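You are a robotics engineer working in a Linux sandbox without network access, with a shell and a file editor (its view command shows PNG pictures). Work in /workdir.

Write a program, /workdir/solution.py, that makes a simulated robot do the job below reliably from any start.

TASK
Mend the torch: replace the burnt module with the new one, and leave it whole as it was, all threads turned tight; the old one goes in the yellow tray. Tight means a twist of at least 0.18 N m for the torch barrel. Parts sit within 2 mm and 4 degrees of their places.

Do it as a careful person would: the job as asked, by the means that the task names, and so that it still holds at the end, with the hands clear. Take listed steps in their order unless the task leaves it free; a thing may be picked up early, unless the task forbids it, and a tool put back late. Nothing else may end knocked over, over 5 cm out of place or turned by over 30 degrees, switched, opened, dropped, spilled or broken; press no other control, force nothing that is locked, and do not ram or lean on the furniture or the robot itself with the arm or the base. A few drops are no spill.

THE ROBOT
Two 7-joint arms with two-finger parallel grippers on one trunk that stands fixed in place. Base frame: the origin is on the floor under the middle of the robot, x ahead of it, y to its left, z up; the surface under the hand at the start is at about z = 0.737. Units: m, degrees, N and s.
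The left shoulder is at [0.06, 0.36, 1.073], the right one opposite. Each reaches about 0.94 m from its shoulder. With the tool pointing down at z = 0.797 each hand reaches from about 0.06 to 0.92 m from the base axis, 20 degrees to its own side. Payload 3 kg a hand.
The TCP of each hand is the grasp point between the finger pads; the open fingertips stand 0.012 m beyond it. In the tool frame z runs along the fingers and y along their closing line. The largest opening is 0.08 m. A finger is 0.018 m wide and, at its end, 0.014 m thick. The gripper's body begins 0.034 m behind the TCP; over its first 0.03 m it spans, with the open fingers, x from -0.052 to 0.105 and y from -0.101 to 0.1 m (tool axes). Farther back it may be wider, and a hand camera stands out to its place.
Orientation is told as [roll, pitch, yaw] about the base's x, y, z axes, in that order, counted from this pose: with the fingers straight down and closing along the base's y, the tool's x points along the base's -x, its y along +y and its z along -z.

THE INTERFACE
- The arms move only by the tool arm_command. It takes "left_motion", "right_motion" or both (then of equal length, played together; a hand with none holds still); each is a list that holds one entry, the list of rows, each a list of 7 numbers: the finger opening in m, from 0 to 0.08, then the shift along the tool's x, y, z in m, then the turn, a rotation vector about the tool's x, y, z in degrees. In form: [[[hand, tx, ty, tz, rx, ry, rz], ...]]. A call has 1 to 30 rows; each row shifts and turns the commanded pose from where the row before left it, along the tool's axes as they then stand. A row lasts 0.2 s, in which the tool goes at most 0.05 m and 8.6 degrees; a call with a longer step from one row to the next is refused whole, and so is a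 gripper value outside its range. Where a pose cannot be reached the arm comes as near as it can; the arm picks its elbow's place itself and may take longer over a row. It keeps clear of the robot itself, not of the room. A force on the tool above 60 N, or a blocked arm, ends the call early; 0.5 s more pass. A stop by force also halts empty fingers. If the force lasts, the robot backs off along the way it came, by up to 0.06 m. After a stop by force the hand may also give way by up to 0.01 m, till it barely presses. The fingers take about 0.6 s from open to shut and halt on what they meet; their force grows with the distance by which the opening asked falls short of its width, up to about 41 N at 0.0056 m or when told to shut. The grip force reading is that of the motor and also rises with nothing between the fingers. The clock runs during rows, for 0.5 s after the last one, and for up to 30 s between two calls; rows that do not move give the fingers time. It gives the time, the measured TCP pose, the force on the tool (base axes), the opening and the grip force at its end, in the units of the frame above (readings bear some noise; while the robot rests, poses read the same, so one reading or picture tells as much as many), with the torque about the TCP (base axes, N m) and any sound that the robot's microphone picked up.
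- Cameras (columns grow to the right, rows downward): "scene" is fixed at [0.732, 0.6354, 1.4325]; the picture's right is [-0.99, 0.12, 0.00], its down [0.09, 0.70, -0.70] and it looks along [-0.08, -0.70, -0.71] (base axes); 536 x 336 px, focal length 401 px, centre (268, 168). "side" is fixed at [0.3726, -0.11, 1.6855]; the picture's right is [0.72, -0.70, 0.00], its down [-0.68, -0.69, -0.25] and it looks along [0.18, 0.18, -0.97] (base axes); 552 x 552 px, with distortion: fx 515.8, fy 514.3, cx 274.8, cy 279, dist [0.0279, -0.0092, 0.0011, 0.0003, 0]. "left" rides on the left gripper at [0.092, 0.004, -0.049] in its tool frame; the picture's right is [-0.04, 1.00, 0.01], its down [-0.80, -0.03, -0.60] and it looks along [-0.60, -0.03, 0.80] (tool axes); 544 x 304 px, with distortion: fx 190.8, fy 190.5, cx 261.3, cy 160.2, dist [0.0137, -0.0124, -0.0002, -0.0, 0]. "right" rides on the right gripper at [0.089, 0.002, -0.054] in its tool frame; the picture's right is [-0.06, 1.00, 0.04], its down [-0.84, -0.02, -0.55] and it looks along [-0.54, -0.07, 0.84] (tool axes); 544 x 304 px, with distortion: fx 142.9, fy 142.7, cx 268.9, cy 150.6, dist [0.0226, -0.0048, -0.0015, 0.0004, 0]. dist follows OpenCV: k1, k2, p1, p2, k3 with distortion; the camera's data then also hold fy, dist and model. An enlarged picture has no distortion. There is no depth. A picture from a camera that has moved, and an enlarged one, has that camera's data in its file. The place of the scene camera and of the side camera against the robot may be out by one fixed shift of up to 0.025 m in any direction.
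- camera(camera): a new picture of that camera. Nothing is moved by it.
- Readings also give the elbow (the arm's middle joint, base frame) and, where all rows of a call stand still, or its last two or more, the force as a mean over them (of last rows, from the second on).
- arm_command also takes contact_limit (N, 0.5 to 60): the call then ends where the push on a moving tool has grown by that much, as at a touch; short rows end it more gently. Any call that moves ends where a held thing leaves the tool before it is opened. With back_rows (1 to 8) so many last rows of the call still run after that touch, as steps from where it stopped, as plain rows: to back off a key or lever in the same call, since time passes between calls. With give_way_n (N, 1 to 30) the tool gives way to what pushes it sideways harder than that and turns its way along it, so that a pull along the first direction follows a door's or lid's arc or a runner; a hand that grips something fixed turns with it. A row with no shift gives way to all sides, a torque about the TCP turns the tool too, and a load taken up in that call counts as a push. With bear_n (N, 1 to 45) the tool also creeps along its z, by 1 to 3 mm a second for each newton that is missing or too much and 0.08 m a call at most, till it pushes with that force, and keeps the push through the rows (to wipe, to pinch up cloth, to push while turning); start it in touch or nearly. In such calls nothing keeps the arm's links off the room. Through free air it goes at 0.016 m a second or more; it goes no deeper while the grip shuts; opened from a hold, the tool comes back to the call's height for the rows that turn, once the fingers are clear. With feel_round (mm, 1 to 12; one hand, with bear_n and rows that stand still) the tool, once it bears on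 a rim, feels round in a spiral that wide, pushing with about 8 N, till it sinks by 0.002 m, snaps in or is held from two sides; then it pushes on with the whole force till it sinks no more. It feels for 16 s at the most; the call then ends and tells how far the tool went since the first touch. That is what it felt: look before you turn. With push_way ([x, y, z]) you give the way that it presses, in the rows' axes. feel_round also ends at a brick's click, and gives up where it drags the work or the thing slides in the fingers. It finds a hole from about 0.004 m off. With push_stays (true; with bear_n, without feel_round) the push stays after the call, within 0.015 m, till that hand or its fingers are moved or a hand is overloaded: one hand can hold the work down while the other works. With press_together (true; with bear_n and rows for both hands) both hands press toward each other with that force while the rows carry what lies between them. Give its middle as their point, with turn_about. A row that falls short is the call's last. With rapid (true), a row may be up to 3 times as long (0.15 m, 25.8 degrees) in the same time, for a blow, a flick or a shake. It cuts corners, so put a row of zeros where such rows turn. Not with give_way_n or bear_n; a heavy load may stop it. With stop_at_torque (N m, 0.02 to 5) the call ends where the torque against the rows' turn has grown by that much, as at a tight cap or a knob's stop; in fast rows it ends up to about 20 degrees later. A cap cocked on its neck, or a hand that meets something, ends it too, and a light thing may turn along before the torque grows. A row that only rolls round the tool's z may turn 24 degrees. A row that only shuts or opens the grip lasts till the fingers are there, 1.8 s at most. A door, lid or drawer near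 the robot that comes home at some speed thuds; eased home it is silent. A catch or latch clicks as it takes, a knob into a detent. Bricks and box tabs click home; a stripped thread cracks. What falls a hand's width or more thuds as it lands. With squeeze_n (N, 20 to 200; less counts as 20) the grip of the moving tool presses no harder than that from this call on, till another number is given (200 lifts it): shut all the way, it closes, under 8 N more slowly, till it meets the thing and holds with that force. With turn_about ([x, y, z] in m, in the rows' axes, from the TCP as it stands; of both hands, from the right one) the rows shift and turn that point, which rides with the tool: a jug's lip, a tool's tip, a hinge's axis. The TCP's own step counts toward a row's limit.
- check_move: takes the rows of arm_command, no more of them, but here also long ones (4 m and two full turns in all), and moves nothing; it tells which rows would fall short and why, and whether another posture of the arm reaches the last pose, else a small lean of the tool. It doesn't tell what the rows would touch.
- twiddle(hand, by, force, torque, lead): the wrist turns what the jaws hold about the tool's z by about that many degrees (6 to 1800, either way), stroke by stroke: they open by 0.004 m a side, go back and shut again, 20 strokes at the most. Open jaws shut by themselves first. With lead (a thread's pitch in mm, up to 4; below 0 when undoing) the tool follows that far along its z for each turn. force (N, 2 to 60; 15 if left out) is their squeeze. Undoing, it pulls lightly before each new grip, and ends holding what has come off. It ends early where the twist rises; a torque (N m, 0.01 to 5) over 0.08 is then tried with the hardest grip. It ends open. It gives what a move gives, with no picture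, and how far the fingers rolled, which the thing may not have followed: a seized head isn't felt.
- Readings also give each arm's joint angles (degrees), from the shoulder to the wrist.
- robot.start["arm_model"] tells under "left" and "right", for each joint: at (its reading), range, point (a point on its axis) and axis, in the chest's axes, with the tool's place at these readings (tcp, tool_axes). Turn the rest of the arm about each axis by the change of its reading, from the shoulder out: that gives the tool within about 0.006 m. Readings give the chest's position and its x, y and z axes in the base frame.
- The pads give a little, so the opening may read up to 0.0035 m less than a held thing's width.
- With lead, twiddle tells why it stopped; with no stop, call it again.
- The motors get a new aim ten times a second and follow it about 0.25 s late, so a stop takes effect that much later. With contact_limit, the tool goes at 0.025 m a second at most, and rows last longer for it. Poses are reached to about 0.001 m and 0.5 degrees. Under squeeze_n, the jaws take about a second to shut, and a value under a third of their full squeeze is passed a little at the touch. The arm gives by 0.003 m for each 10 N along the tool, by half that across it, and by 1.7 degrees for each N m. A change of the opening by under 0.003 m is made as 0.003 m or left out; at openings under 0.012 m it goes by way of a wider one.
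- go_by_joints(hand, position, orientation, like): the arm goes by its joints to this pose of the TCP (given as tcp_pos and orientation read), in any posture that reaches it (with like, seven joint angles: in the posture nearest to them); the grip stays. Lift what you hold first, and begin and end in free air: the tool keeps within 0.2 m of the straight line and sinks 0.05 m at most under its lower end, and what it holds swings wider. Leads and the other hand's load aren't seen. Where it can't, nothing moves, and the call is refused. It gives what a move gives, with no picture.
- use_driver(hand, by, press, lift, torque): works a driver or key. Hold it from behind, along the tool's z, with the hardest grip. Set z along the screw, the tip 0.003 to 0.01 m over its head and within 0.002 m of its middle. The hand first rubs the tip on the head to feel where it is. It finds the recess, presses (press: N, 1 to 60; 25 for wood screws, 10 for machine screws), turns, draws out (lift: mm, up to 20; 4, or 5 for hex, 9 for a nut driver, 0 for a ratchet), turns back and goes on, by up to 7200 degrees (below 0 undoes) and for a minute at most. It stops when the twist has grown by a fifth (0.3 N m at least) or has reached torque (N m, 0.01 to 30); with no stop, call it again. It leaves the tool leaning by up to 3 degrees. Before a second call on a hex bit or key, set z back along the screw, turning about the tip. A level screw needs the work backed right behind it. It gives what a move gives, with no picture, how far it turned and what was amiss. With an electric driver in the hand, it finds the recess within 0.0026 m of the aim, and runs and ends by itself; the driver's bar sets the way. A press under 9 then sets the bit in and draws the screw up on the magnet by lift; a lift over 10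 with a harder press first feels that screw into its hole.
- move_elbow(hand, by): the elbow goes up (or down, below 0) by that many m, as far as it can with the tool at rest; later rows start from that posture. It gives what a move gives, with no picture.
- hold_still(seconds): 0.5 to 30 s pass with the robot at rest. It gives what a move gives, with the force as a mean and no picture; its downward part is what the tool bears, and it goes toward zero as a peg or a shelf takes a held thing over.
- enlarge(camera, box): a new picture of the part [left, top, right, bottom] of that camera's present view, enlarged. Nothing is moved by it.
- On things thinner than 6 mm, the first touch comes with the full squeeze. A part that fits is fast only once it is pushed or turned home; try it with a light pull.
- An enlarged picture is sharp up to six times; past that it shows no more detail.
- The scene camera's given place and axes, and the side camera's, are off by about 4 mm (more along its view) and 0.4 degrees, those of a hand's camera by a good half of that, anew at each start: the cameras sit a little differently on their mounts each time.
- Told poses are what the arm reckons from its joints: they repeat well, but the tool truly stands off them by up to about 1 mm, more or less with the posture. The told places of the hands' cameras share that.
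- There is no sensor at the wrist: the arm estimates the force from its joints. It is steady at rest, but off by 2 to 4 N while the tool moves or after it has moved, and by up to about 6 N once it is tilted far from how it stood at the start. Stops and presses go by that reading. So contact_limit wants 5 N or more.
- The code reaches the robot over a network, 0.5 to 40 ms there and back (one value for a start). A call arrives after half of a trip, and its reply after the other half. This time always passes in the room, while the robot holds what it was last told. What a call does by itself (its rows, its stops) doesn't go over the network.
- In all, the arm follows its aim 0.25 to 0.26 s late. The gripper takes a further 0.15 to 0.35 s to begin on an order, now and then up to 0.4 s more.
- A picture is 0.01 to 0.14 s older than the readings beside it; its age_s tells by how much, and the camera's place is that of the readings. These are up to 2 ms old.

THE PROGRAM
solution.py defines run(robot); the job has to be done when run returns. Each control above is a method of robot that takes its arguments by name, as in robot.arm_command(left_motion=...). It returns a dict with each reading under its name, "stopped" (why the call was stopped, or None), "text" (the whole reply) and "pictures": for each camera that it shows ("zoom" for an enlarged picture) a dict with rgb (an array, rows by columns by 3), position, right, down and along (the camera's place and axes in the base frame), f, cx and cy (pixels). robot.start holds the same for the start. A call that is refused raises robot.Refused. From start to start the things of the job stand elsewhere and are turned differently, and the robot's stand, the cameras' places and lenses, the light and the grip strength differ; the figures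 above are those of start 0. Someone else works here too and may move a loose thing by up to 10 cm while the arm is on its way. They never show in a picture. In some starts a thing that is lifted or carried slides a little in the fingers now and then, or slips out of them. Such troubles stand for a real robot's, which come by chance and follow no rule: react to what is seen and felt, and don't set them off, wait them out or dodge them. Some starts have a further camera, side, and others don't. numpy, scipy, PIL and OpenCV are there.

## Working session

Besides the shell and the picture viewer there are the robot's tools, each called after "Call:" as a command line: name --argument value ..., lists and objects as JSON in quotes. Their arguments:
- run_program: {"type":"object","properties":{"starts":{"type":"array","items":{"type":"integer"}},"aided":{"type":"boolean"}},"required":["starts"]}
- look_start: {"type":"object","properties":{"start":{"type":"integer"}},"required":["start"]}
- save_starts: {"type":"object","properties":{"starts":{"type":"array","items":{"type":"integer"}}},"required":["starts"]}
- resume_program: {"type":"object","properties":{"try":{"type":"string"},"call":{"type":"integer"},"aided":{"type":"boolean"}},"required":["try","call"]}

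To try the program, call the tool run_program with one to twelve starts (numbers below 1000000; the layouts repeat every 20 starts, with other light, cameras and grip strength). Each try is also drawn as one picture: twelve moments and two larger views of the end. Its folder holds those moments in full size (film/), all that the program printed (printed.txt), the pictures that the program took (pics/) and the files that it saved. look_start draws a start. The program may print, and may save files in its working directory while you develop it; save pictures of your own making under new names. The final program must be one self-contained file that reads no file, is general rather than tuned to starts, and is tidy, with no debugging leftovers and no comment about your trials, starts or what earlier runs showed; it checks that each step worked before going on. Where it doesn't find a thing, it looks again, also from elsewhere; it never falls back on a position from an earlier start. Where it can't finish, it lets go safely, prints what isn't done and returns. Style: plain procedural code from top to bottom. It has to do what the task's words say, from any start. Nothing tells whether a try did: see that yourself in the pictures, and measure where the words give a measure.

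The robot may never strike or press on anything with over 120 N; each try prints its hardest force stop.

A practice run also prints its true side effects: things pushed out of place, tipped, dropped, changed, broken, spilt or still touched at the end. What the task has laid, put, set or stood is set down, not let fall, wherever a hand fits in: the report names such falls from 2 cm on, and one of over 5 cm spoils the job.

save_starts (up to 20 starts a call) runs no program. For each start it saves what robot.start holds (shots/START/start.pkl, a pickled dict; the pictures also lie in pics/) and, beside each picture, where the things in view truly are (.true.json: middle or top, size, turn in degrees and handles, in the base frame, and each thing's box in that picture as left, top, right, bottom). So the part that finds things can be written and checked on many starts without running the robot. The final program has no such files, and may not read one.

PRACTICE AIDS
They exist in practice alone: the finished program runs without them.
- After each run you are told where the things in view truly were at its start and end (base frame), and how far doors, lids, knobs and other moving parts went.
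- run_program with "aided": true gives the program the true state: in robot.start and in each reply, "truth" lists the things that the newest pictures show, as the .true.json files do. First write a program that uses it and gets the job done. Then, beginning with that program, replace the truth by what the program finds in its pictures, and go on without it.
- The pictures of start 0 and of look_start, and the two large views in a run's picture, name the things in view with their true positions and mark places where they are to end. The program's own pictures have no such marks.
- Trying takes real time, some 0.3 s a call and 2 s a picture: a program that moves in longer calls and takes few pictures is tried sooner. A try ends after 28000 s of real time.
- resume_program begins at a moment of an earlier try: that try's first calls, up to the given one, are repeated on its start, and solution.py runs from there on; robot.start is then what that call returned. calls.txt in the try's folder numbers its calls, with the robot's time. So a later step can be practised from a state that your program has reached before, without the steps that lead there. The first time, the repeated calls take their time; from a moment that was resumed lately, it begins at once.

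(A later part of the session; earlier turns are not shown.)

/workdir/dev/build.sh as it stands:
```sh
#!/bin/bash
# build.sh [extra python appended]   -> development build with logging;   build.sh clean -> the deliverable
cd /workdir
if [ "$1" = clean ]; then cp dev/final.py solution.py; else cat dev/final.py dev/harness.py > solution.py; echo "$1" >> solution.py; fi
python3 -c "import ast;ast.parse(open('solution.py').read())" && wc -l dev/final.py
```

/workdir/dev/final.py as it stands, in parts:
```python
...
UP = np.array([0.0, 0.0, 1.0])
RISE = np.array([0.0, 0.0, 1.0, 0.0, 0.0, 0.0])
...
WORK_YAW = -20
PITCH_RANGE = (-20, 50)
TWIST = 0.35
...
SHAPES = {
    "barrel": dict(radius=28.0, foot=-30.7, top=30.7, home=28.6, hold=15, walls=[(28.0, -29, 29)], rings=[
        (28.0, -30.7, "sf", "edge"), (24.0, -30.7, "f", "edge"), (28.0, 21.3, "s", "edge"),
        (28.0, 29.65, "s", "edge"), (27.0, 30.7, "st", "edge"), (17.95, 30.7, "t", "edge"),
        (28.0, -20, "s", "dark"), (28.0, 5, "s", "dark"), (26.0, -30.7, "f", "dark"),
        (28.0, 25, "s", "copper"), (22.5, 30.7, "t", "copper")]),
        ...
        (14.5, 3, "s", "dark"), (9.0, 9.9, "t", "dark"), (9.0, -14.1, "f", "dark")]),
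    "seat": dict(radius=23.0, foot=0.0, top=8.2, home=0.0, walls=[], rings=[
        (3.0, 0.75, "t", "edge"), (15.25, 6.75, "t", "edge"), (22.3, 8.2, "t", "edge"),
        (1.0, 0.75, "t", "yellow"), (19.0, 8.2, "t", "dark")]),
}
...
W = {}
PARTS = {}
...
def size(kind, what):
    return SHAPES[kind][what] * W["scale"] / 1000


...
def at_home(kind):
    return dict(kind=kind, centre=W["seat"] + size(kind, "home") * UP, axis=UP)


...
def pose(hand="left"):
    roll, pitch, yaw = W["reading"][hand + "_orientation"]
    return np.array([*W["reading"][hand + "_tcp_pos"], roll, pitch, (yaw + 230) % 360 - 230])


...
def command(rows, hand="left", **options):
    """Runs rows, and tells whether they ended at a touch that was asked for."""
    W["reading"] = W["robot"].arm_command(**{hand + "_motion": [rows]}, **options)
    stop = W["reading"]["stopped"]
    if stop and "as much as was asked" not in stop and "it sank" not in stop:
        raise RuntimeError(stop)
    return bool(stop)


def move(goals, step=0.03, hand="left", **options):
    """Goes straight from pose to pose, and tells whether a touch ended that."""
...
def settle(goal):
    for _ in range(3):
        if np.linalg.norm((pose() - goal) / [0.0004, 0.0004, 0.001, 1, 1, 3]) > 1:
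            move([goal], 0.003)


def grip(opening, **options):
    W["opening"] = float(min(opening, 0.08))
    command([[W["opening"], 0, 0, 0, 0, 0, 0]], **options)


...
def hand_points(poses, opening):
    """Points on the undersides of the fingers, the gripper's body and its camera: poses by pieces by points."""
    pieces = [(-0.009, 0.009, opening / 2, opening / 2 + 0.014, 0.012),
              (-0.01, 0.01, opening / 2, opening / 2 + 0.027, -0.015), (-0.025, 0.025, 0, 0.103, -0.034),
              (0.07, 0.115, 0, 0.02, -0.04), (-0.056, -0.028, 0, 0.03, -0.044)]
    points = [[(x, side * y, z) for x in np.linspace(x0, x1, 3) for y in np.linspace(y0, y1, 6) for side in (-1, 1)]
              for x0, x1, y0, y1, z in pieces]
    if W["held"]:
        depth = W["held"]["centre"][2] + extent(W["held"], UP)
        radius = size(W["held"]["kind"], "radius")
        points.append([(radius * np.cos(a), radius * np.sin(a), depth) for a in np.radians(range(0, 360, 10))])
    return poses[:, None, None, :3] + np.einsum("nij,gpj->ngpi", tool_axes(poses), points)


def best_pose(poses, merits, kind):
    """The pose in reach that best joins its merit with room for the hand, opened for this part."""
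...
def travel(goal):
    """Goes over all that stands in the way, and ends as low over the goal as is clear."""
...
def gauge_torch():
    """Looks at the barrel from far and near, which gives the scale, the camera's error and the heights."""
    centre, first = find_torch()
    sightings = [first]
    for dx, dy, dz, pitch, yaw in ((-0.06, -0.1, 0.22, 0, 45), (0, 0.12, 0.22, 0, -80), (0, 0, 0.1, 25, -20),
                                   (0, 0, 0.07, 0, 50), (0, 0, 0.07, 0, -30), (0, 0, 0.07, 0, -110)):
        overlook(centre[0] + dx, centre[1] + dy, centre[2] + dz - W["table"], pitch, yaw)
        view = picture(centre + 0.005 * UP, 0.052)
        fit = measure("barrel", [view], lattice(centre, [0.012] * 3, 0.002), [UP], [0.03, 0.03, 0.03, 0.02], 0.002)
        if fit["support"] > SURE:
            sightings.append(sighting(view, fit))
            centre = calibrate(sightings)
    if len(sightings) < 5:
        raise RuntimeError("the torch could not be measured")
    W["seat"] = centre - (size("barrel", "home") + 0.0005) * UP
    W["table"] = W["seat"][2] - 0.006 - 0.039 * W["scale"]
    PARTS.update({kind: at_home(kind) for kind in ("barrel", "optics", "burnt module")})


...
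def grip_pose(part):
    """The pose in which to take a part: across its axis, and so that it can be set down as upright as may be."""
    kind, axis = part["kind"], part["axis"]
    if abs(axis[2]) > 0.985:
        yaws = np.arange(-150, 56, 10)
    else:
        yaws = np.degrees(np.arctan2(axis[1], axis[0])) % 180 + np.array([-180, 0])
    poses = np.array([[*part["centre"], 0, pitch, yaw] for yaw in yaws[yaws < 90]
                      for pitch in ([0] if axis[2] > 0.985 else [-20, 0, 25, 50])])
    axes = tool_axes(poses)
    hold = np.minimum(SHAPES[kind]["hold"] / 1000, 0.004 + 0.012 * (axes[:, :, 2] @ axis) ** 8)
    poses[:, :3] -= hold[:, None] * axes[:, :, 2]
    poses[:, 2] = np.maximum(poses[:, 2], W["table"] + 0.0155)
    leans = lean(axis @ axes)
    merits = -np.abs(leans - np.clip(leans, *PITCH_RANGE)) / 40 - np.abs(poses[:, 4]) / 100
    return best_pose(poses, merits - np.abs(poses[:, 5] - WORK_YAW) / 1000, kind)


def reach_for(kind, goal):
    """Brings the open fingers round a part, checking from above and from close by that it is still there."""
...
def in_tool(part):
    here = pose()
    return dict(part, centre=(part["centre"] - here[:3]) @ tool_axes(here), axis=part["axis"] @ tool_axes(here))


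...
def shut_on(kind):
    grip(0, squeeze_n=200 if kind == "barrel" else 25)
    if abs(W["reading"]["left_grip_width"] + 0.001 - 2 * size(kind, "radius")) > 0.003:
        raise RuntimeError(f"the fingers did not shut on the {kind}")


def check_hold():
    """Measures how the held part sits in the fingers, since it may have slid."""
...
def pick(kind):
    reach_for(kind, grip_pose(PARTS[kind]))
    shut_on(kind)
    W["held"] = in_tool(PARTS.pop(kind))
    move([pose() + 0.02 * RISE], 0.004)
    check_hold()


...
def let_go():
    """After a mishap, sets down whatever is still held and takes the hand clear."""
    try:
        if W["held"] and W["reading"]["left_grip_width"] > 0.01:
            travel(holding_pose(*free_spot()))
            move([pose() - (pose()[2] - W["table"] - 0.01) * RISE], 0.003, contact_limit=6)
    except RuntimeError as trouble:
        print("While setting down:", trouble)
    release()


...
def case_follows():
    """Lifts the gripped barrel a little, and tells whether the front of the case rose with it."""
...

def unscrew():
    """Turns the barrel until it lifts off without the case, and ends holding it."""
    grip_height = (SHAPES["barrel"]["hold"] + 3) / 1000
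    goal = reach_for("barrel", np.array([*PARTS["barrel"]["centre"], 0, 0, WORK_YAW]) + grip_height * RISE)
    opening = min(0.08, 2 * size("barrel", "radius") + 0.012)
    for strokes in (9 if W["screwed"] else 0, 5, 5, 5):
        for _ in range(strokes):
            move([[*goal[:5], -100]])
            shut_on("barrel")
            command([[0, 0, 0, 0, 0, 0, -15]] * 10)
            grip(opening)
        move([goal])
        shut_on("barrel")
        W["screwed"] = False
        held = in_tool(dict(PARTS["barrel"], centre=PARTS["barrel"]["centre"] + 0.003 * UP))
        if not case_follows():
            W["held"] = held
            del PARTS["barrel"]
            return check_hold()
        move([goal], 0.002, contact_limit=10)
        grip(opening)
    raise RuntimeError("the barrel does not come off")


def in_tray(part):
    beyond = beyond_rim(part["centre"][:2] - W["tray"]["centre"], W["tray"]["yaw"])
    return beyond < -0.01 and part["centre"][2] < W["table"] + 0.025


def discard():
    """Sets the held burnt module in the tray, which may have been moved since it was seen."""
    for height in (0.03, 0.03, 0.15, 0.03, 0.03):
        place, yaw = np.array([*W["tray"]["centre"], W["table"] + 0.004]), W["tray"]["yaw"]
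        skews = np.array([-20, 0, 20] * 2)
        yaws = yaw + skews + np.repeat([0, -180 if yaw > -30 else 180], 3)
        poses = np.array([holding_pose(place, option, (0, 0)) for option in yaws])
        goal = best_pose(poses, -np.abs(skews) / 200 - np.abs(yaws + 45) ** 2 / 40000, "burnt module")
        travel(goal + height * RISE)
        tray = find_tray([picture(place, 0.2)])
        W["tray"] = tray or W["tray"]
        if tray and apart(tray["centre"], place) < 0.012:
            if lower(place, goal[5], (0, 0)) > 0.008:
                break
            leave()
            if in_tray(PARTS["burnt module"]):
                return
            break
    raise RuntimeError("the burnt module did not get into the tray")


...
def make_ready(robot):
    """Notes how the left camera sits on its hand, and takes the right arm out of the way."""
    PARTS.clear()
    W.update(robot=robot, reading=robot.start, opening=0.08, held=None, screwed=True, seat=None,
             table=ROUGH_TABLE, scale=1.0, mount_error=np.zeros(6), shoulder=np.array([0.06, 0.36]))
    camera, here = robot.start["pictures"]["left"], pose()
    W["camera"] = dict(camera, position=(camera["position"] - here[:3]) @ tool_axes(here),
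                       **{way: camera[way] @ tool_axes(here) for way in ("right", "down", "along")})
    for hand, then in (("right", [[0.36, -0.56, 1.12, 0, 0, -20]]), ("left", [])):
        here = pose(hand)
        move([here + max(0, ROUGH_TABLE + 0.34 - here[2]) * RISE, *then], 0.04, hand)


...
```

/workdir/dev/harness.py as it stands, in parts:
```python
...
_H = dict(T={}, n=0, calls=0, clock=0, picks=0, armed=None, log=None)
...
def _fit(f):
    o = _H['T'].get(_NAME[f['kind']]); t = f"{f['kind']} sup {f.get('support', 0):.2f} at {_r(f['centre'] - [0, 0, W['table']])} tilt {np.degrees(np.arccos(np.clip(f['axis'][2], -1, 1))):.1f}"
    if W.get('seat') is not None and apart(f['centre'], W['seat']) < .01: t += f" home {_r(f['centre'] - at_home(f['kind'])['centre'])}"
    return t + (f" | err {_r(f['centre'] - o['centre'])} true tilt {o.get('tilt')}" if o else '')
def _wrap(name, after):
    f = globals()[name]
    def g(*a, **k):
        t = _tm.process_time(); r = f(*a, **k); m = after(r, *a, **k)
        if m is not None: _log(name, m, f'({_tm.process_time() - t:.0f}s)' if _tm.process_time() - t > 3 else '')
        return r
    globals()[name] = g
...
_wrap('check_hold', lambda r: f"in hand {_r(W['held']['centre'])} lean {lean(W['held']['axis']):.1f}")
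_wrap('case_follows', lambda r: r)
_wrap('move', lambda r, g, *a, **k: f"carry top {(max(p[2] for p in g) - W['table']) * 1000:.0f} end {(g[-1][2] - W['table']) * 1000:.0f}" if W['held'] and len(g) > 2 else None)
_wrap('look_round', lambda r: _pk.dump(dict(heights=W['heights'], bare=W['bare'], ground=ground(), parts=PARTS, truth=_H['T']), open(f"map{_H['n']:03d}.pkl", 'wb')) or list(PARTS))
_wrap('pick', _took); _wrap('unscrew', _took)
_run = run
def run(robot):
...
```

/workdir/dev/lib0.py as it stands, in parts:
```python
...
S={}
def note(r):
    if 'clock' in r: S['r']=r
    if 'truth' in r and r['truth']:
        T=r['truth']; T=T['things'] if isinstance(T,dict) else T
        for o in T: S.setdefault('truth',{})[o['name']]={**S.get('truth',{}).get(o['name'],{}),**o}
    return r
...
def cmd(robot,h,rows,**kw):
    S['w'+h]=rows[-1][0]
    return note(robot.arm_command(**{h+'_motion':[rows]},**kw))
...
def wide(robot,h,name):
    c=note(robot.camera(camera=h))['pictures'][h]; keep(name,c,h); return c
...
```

```bash
cd /workdir
for d in runs/019_start20 runs/020_start{24,27,28,29,6,21,22,5}; do echo $d; grep -E 'measure v3 a1 .* home' $d/log.txt | tail -4 | awk '{$1="";$2="";$3="";$4="";$5="";$6="";print}' | sed -E 's/at \[[^]]*\]//; s/ +/ /g; s/true tilt/tt/' | tr '\n' ';'; echo; done
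```

```text
runs/019_start20
 seat sup 0.58 tilt 0.0 home [0.4 0.5 -1.0] | err [0.3 0.0 16.2] tt 0; new module sup 0.73 tilt 0.4 home [0.0 0.5 0.8] | err [0.3 -0.4 0.5] tt 0; optics sup 0.75 tilt 0.5 home [0.7 0.4 0.8] | err [-0.1 -0.5 1.0] tt 0; barrel sup 0.67 tilt 0.7 home [-0.7 -0.3 1.0] | err [-0.4 -0.2 0.7] tt 0;
runs/020_start24
 seat sup 0.53 tilt 0.0 home [0.3 0.1 0.0] | err [0.2 0.7 13.4] tt 0; new module sup 0.74 tilt 0.3 home [0.5 0.0 0.7] | err [0.8 0.7 -0.6] tt 0; optics sup 0.73 tilt 0.8 home [0.5 0.2 0.6] | err [0.8 -0.2 -1.1] tt 0; barrel sup 0.73 tilt 0.3 home [-0.6 -0.0 0.5] | err [0.6 0.6 -1.3] tt 0;
runs/020_start27
 seat sup 0.59 tilt 0.0 home [-0.2 -0.4 0.2] | err [0.7 0.1 17.0] tt 0; new module sup 0.70 tilt 0.1 home [0.3 0.1 0.8] | err [0.9 0.2 1.6] tt 0; optics sup 0.67 tilt 0.3 home [0.0 -0.9 0.5] | err [0.7 0.2 1.2] tt 0; barrel sup 0.73 tilt 0.0 home [-0.2 -0.3 1.0] | err [0.5 0.8 2.0] tt 0;
runs/020_start28
 seat sup 0.56 tilt 0.0 home [-0.4 -0.7 -0.1] | err [0.2 0.3 14.4] tt 0; new module sup 0.74 tilt 0.2 home [0.7 0.4 0.7] | err [-0.1 -0.3 0.9] tt 0; optics sup 0.73 tilt 0.7 home [1.0 1.0 0.7] | err [0.2 0.3 0.4] tt 0; barrel sup 0.73 tilt 0.1 home [0.5 0.5 0.8] | err [0.7 -0.2 0.1] tt 0;
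runs/020_start29
 seat sup 0.60 tilt 0.0 home [-0.6 -0.3 -1.2] | err [-0.1 -0.4 16.4] tt 0; new module sup 0.74 tilt 0.3 home [-0.1 -0.8 0.5] | err [-0.2 -0.2 0.8] tt 0; optics sup 0.70 tilt 0.3 home [-0.3 -0.9 0.2] | err [-0.3 -0.3 0.6] tt 0; barrel sup 0.72 tilt 0.1 home [0.3 0.5 0.4] | err [0.3 0.1 0.1] tt 0;
runs/020_start6
 seat sup 0.62 tilt 0.0 home [-0.5 -0.4 0.2] | err [0.3 0.6 13.4] tt 0; new module sup 0.72 tilt 0.6 home [0.1 -0.0 0.7] | err [0.5 0.6 0.2] tt 0; optics sup 0.73 tilt 0.6 home [0.5 0.3 0.5] | err [-0.2 -0.1 -0.4] tt 0; barrel sup 0.73 tilt 0.2 home [0.5 0.5 0.5] | err [0.8 0.1 -0.5] tt 0;
runs/020_start21
 seat sup 0.54 tilt 0.0 home [-0.0 -0.6 -0.1] | err [-0.6 -0.3 15.0] tt 0; new module sup 0.74 tilt 0.2 home [0.4 -0.5 0.9] | err [-0.2 0.2 0.2] tt 0; optics sup 0.82 tilt 0.2 home [0.7 -0.0 0.3] | err [0.1 -0.3 -0.1] tt 0; barrel sup 0.73 tilt 0.2 home [-0.1 0.8 0.7] | err [0.3 0.6 -0.2] tt 0;
runs/020_start22
 seat sup 0.59 tilt 0.0 home [0.5 1.0 0.1] | err [0.4 0.9 15.4] tt 0; new module sup 0.77 tilt 0.3 home [0.1 -0.5 0.6] | err [0.4 1.4 0.5] tt 0; optics sup 0.83 tilt 0.2 home [0.2 -0.9 0.4] | err [0.5 1.0 -0.3] tt 0; barrel sup 0.82 tilt 0.1 home [-0.8 -0.5 0.4] | err [0.5 1.4 0.2] tt 0;
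runs/020_start5
 seat sup 0.55 tilt 0.0 home [0.2 0.1 -0.6] | err [0.3 0.2 15.4] tt 0; new module sup 0.65 tilt 0.1 home [0.4 -0.2 0.6] | err [-0.3 0.0 0.0] tt 0; optics sup 0.72 tilt 0.8 home [0.3 -0.3 0.8] | err [-0.4 -0.0 -0.1] tt 0; barrel sup 0.74 tilt 0.1 home [-0.3 0.0 0.9] | err [0.0 0.3 0.6] tt 0;
```

```bash
cd /workdir; cp dev/final.py dev/final_v1.py; python3 - <<'E'
import re
s=open('dev/final.py').read()
def rep(a,b,n=1):
    global s
    assert s.count(a)==n,(a,s.count(a)); s=s.replace(a,b)
rep('''    "seat": dict(radius=23.0, foot=0.0, top=8.2, home=0.0, walls=[], rings=[
        (3.0, 0.75, "t", "edge"), (15.25, 6.75, "t", "edge"), (22.3, 8.2, "t", "edge"),
        (1.0, 0.75, "t", "yellow"), (19.0, 8.2, "t", "dark")]),''','''    "seat": dict(radius=23.0, foot=0.0, top=7.6, home=0.0, walls=[], rings=[
        (3.0, 0.15, "t", "edge"), (15.25, 6.15, "t", "edge"), (22.3, 7.6, "t", "edge"),
        (1.0, 0.15, "t", "yellow"), (19.0, 7.6, "t", "dark")]),''')
rep('''    W["seat"] = centre - (size("barrel", "home") + 0.0005) * UP
    W["table"] = W["seat"][2] - 0.006 - 0.039 * W["scale"]''','''    W["seat"] = centre - size("barrel", "home") * UP
    W["table"] = W["seat"][2] - 0.0065 - 0.039 * W["scale"]''')
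rep('''    """Points on the undersides of the fingers, the gripper's body and its camera: poses by pieces by points."""''',
    '''    """Points under the fingers, the gripper's body, its camera and its line of sight: poses by pieces by points."""''')
rep('''              (0.07, 0.115, 0, 0.02, -0.04), (-0.056, -0.028, 0, 0.03, -0.044)]''',
    '''              (-0.056, -0.028, 0, 0.03, -0.044), (0.07, 0.115, 0, 0.02, -0.04),
              (0.05, 0.065, 0, 0.008, -0.02), (0.03, 0.045, 0, 0.012, -0.003)]''')
a=s.index('def unscrew():'); b=s.index('def in_tray(')
s=s[:a]+'''def take_barrel(goal, yaw):
    """Takes a fresh grip on the barrel, true to its axis, with the hand at this yaw."""
    goal = np.array([*goal[:5], yaw])
    grip(2 * size("barrel", "radius") + 0.014)
    move([goal])
    settle(goal)
    shut_on("barrel")


def roll_to(yaw, **options):
    return command([[0, 0, 0, 0, 0, 0, (pose()[5] - yaw) / 10]] * 10, **options)


def unscrew():
    """Turns the barrel until it lifts off without the case, and ends holding it.

    A barrel that has fallen on its thread catches there until it is turned in a little."""
    grip_height = (SHAPES["barrel"]["hold"] + 3) / 1000
    goal = reach_for("barrel", np.array([*PARTS["barrel"]["centre"], 0, 0, WORK_YAW]) + grip_height * RISE)
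    for strokes in (8 if W["screwed"] else 0, 0, 4, 0, 4):
        for stroke in range(strokes):
            take_barrel(goal, -130)
            if roll_to(15, stop_at_torque=0.6 if stroke else 2):
                break
        if not strokes:
            take_barrel(goal, -45)
            roll_to(-135, stop_at_torque=TWIST)
            roll_to(15, stop_at_torque=0.6)
        W["screwed"] = False
        lift_off = at_home("barrel")["centre"][2] + 0.006 * W["scale"]
        held = in_tool(dict(PARTS["barrel"], centre=np.maximum(PARTS["barrel"]["centre"], [-9, -9, lift_off])))
        if not case_follows():
            W["held"] = held
            del PARTS["barrel"]
            return check_hold()
        move([pose() + (goal - pose()) * RISE], 0.002, contact_limit=10)
    raise RuntimeError("the barrel does not come off")


'''+s[b:]
rep("for height in (0.03, 0.03, 0.15, 0.03, 0.03):","for height in (0.08, 0.08, 0.2, 0.08, 0.08):")
rep('''        if W["held"] and W["reading"]["left_grip_width"] > 0.01:
            travel(''','''        if W["held"]:
            grip(0)
        if W["held"] and W["reading"]["left_grip_width"] > 0.005:
            travel(''')
rep('''    merits = -np.abs(leans - np.clip(leans, *PITCH_RANGE)) / 40 - np.abs(poses[:, 4]) / 100
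    return best_pose(poses, merits - np.abs(poses[:, 5] - WORK_YAW) / 1000, kind)''','''    merits = -np.abs(leans - np.clip(leans, *PITCH_RANGE)) / 40 - np.abs(poses[:, 4]) / 100
    for failed in W["failed_grips"]:
        merits -= np.exp(-np.sum(((poses - failed) / [0.02, 0.02, 0.02, 40, 40, 40]) ** 2, axis=1))
    return best_pose(poses, merits - np.abs(poses[:, 5] - WORK_YAW) / 1000, kind)''')
rep('''    reach_for(kind, grip_pose(PARTS[kind]))
    shut_on(kind)
    W["held"] = in_tool(PARTS.pop(kind))
    move([pose() + 0.02 * RISE], 0.004)
    check_hold()
''','''    """Takes a part and lifts it a little. The grip counts as failed until the part is seen in the fingers."""
    W["failed_grips"].append(grip_pose(PARTS[kind]))
    reach_for(kind, W["failed_grips"][-1])
    shut_on(kind)
    W["held"] = in_tool(PARTS.pop(kind))
    move([pose() + 0.02 * RISE], 0.004)
    check_hold()
    W["failed_grips"].pop()
''')
rep("held=None, screwed=True, seat=None,","held=None, screwed=True, seat=None, failed_grips=[],")
open('dev/final.py','w').write(s)
h=open('dev/harness.py').read()
h=h.replace("_wrap('case_follows', lambda r: r)","""_wrap('case_follows', lambda r: r)
def _roll(r, *a, **k):
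    F = W['reading']['left_wrist_force']; b, c = _H['T'].get('torch barrel', {}), _H['T'].get('torch case', {})
    return f"{a} stop {r} F {np.hypot(*F[:2]):.0f} {F[2]:.0f} M {W['reading']['left_moment'][2]} B {b.get('yaw')} {b.get('tilt')} C {c.get('tilt')}"
_wrap('roll_to', _roll)""")
open('dev/harness.py','w').write(h)
E
grep -n "stop_at_torque" -r runs/0*/printed.txt | head -3; grep -rhoE "stopped in row [0-9]+ \(left hand\): [^;]*" runs/*/log.txt runs/*/printed.txt | sed -E 's/row [0-9]+/row N/; s/[0-9.]+/N/g' | sort | uniq -c
```

```text
      6 stopped in row N (left hand): it sank and bears again, or is held from []
      7 stopped in row N (left hand): it sank and bears again, or is held from two sides
     37 stopped in row N (left hand): the force on the tool changed by as muc []
     52 stopped in row N (left hand): the force on the tool changed by as much []
      2 stopped in row N (left hand): the force on the tool changed by as much as was asked
      3 stopped in row N (left hand): the force on the tool passed its limit a []
      8 stopped in row N (left hand): the force on the tool passed its limit at N N (the readings are from after the stop)
     13 stopped in row N (left hand): the held thing left the tool
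```

```bash
cd /workdir; cat > dev/p_stuck.py <<'E'
def st(tag):
    T=S['truth']; b=T['torch barrel']; c=T['torch case']; r=S['r']
    print(tag,'B',b['centre'],b['yaw'],b['tilt'],'C',c['centre'][2],c['tilt'],'y',r['left_orientation'][2],'M',r['left_moment'][2],(r['stopped'] or '')[:250])
def run(robot):
    note(robot.start); h='left'; wide(robot,h,'a'); S['wleft']=0
    st('0'); p,R=pose(h)
    cmd(robot,h,[[0,0,0,0,0,0,-14.5]]*5,stop_at_torque=0.6); st('ccw')
    for a in (3,6):
        cmd(robot,h,[[0,0,0,0,0,0,a]]*10,stop_at_torque=0.35); st('cw')
        cmd(robot,h,[[0,0,0,0,0,0,-a-3]]*10,stop_at_torque=0.6); st('ccw')
E
cat dev/lib0.py dev/p_stuck.py > solution.py
```

```text
(no output)
```

Call:
resume_program --try "020_start3" --call 188 --aided true

```text
start 3: the program ran to its end; ended at 266 s after 6 calls; force stops 0; side effects: hl barrel is still touched; picture: runs/024_start3/film.png
truly, at the start (base frame, m): new module middle [0.508, -0.08, 0.748], turned 92.0 degrees; torch reflector middle [0.516, 0.059, 0.809], turned -90.0 degrees; torch lens middle [0.516, 0.059, 0.826], turned -90.0 degrees; torch barrel middle [0.516, 0.059, 0.805], turned -90.0 degrees; burnt module middle [0.516, 0.059, 0.791], turned -90.0 degrees; yellow tray top [0.41, 0.055, 0.738], turned 113.0 degrees; tumbler middle [0.515, 0.282, 0.78], turned -13.0 degrees; tea jar middle [0.752, -0.348, 0.785], turned -133.0 degrees; leaflet middle [0.701, 0.019, 0.867], turned -98.0 degrees; flat brown box lid flap middle [0.504, -0.328, 0.736], turned to 0.0 degrees (shut 90.0, open 0.0); torch case middle [0.516, 0.059, 0.763], turned -90.0 degrees; flat brown box right lid wing middle [0.612, -0.419, 0.736], turned to 0.0 degrees (shut 90.0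, open 0.0); flat brown box lid middle [0.504, -0.422, 0.736], turned to 0.0 degrees (shut 90.0, open 0.0); yellow tray middle [0.41, 0.055, 0.744], turned 113.0 degrees; flat brown box left lid wing middle [0.396, -0.418, 0.736], turned to 0.0 degrees (shut 90.0, open 0.0); flat brown box right back ear middle [0.621, -0.521, 0.736], turned to 0.0 degrees (shut 90.0, open 0.0)
truly, at the end (base frame, m): new module middle [0.508, -0.08, 0.748], turned 92.0 degrees; torch reflector middle [0.517, 0.061, 0.81], turned -89.0 degrees; torch lens middle [0.517, 0.061, 0.826], turned -89.0 degrees; torch barrel middle [0.517, 0.061, 0.812], turned -126.0 degrees; yellow tray top [0.41, 0.055, 0.738], turned 113.0 degrees; torch case middle [0.516, 0.059, 0.763], turned -90.0 degrees; yellow tray middle [0.41, 0.055, 0.744], turned 113.0 degrees; leaflet middle [0.701, 0.019, 0.867], turned -98.0 degrees; tumbler middle [0.515, 0.282, 0.78], turned -13.0 degrees; flat brown box left back ear middle [0.386, -0.52, 0.736], turned to 0.0 degrees (shut 90.0, open 0.0); flat brown box left side middle [0.385, -0.622, 0.736], turned to 0.0 degrees (shut 90.0, open 0.0); flat brown box lid flap middle [0.504, -0.328, 0.736], turned to 0.0 degrees (shut 90.0, open 0.0); flat brown box left lid wing middle [0.396, -0.418, 0.736], turned to 0.0 degrees (shut 90.0, open 0.0); flat brown box back wall middle [0.504, -0.52, 0.736], turned to -0.0 degrees (shut 90.0, open 0.0); flat brown box middle [0.503, -0.623, 0.736], turned 0.0 degrees; flat brown box left front ear middle [0.385, -0.728, 0.736], turned to -0.0 degrees (shut 90.0, open 0.0)
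truly, parts that move: flat brown box lid flap turns from 90 (shut) to 0 (open) degrees: 0 at the start, 0 to 0 on the way, 0 at the end; flat brown box right lid wing turns from 90 (shut) to 0 (open) degrees: 0 at the start, 0 to 0 on the way, 0 at the end; flat brown box lid turns from 90 (shut) to 0 (open) degrees: 0 at the start, 0 to 0 on the way, 0 at the end; flat brown box left lid wing turns from 90 (shut) to 0 (open) degrees: 0 at the start, 0 to 0 on the way, 0 at the end; flat brown box right back ear turns from 90 (shut) to 0 (open) degrees: 0 at the start, 0 to 0 on the way, 0 at the end; flat brown box left back ear turns from 90 (shut) to 0 (open) degrees: 0 at the start, 0 to 0 on the way, 0 at the end; flat brown box left side turns from 90 (shut) to 0 (open) degrees: 0 at the start, 0 to 0 on the way, 0 at the end; flat brown box back wall turns from 90 (shut) to 0 (open) degrees: -0 at the start, -0 to -0 on the way, -0 at the end
0 B [0.516, 0.058, 0.811] -178.0 0 C 0.763 0 y -19.9 M 0.17 
ccw B [0.517, 0.059, 0.811] 174.0 1 C 0.763 1 y -12.0 M 0.12 stopped in row 2 (left hand): the torque grew by the amount asked; the commanded pose is now the measured one
cw B [0.517, 0.058, 0.811] 143.0 1 C 0.763 1 y -42.5 M 0.2 
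ccw B [0.517, 0.06, 0.811] -156.0 1 C 0.763 0 y 17.9 M 0.16 
cw B [0.517, 0.058, 0.811] 144.0 1 C 0.763 1 y -42.1 M 0.02 
ccw B [0.517, 0.061, 0.812] -126.0 1 C 0.763 1 y 47.9 M 0.07
```

```bash
cd /workdir; sed -i 's/if stop and "as much as was asked" not in stop/if stop and "asked" not in stop/' dev/final.py; dev/build.sh
```

```text
996 dev/final.py
```

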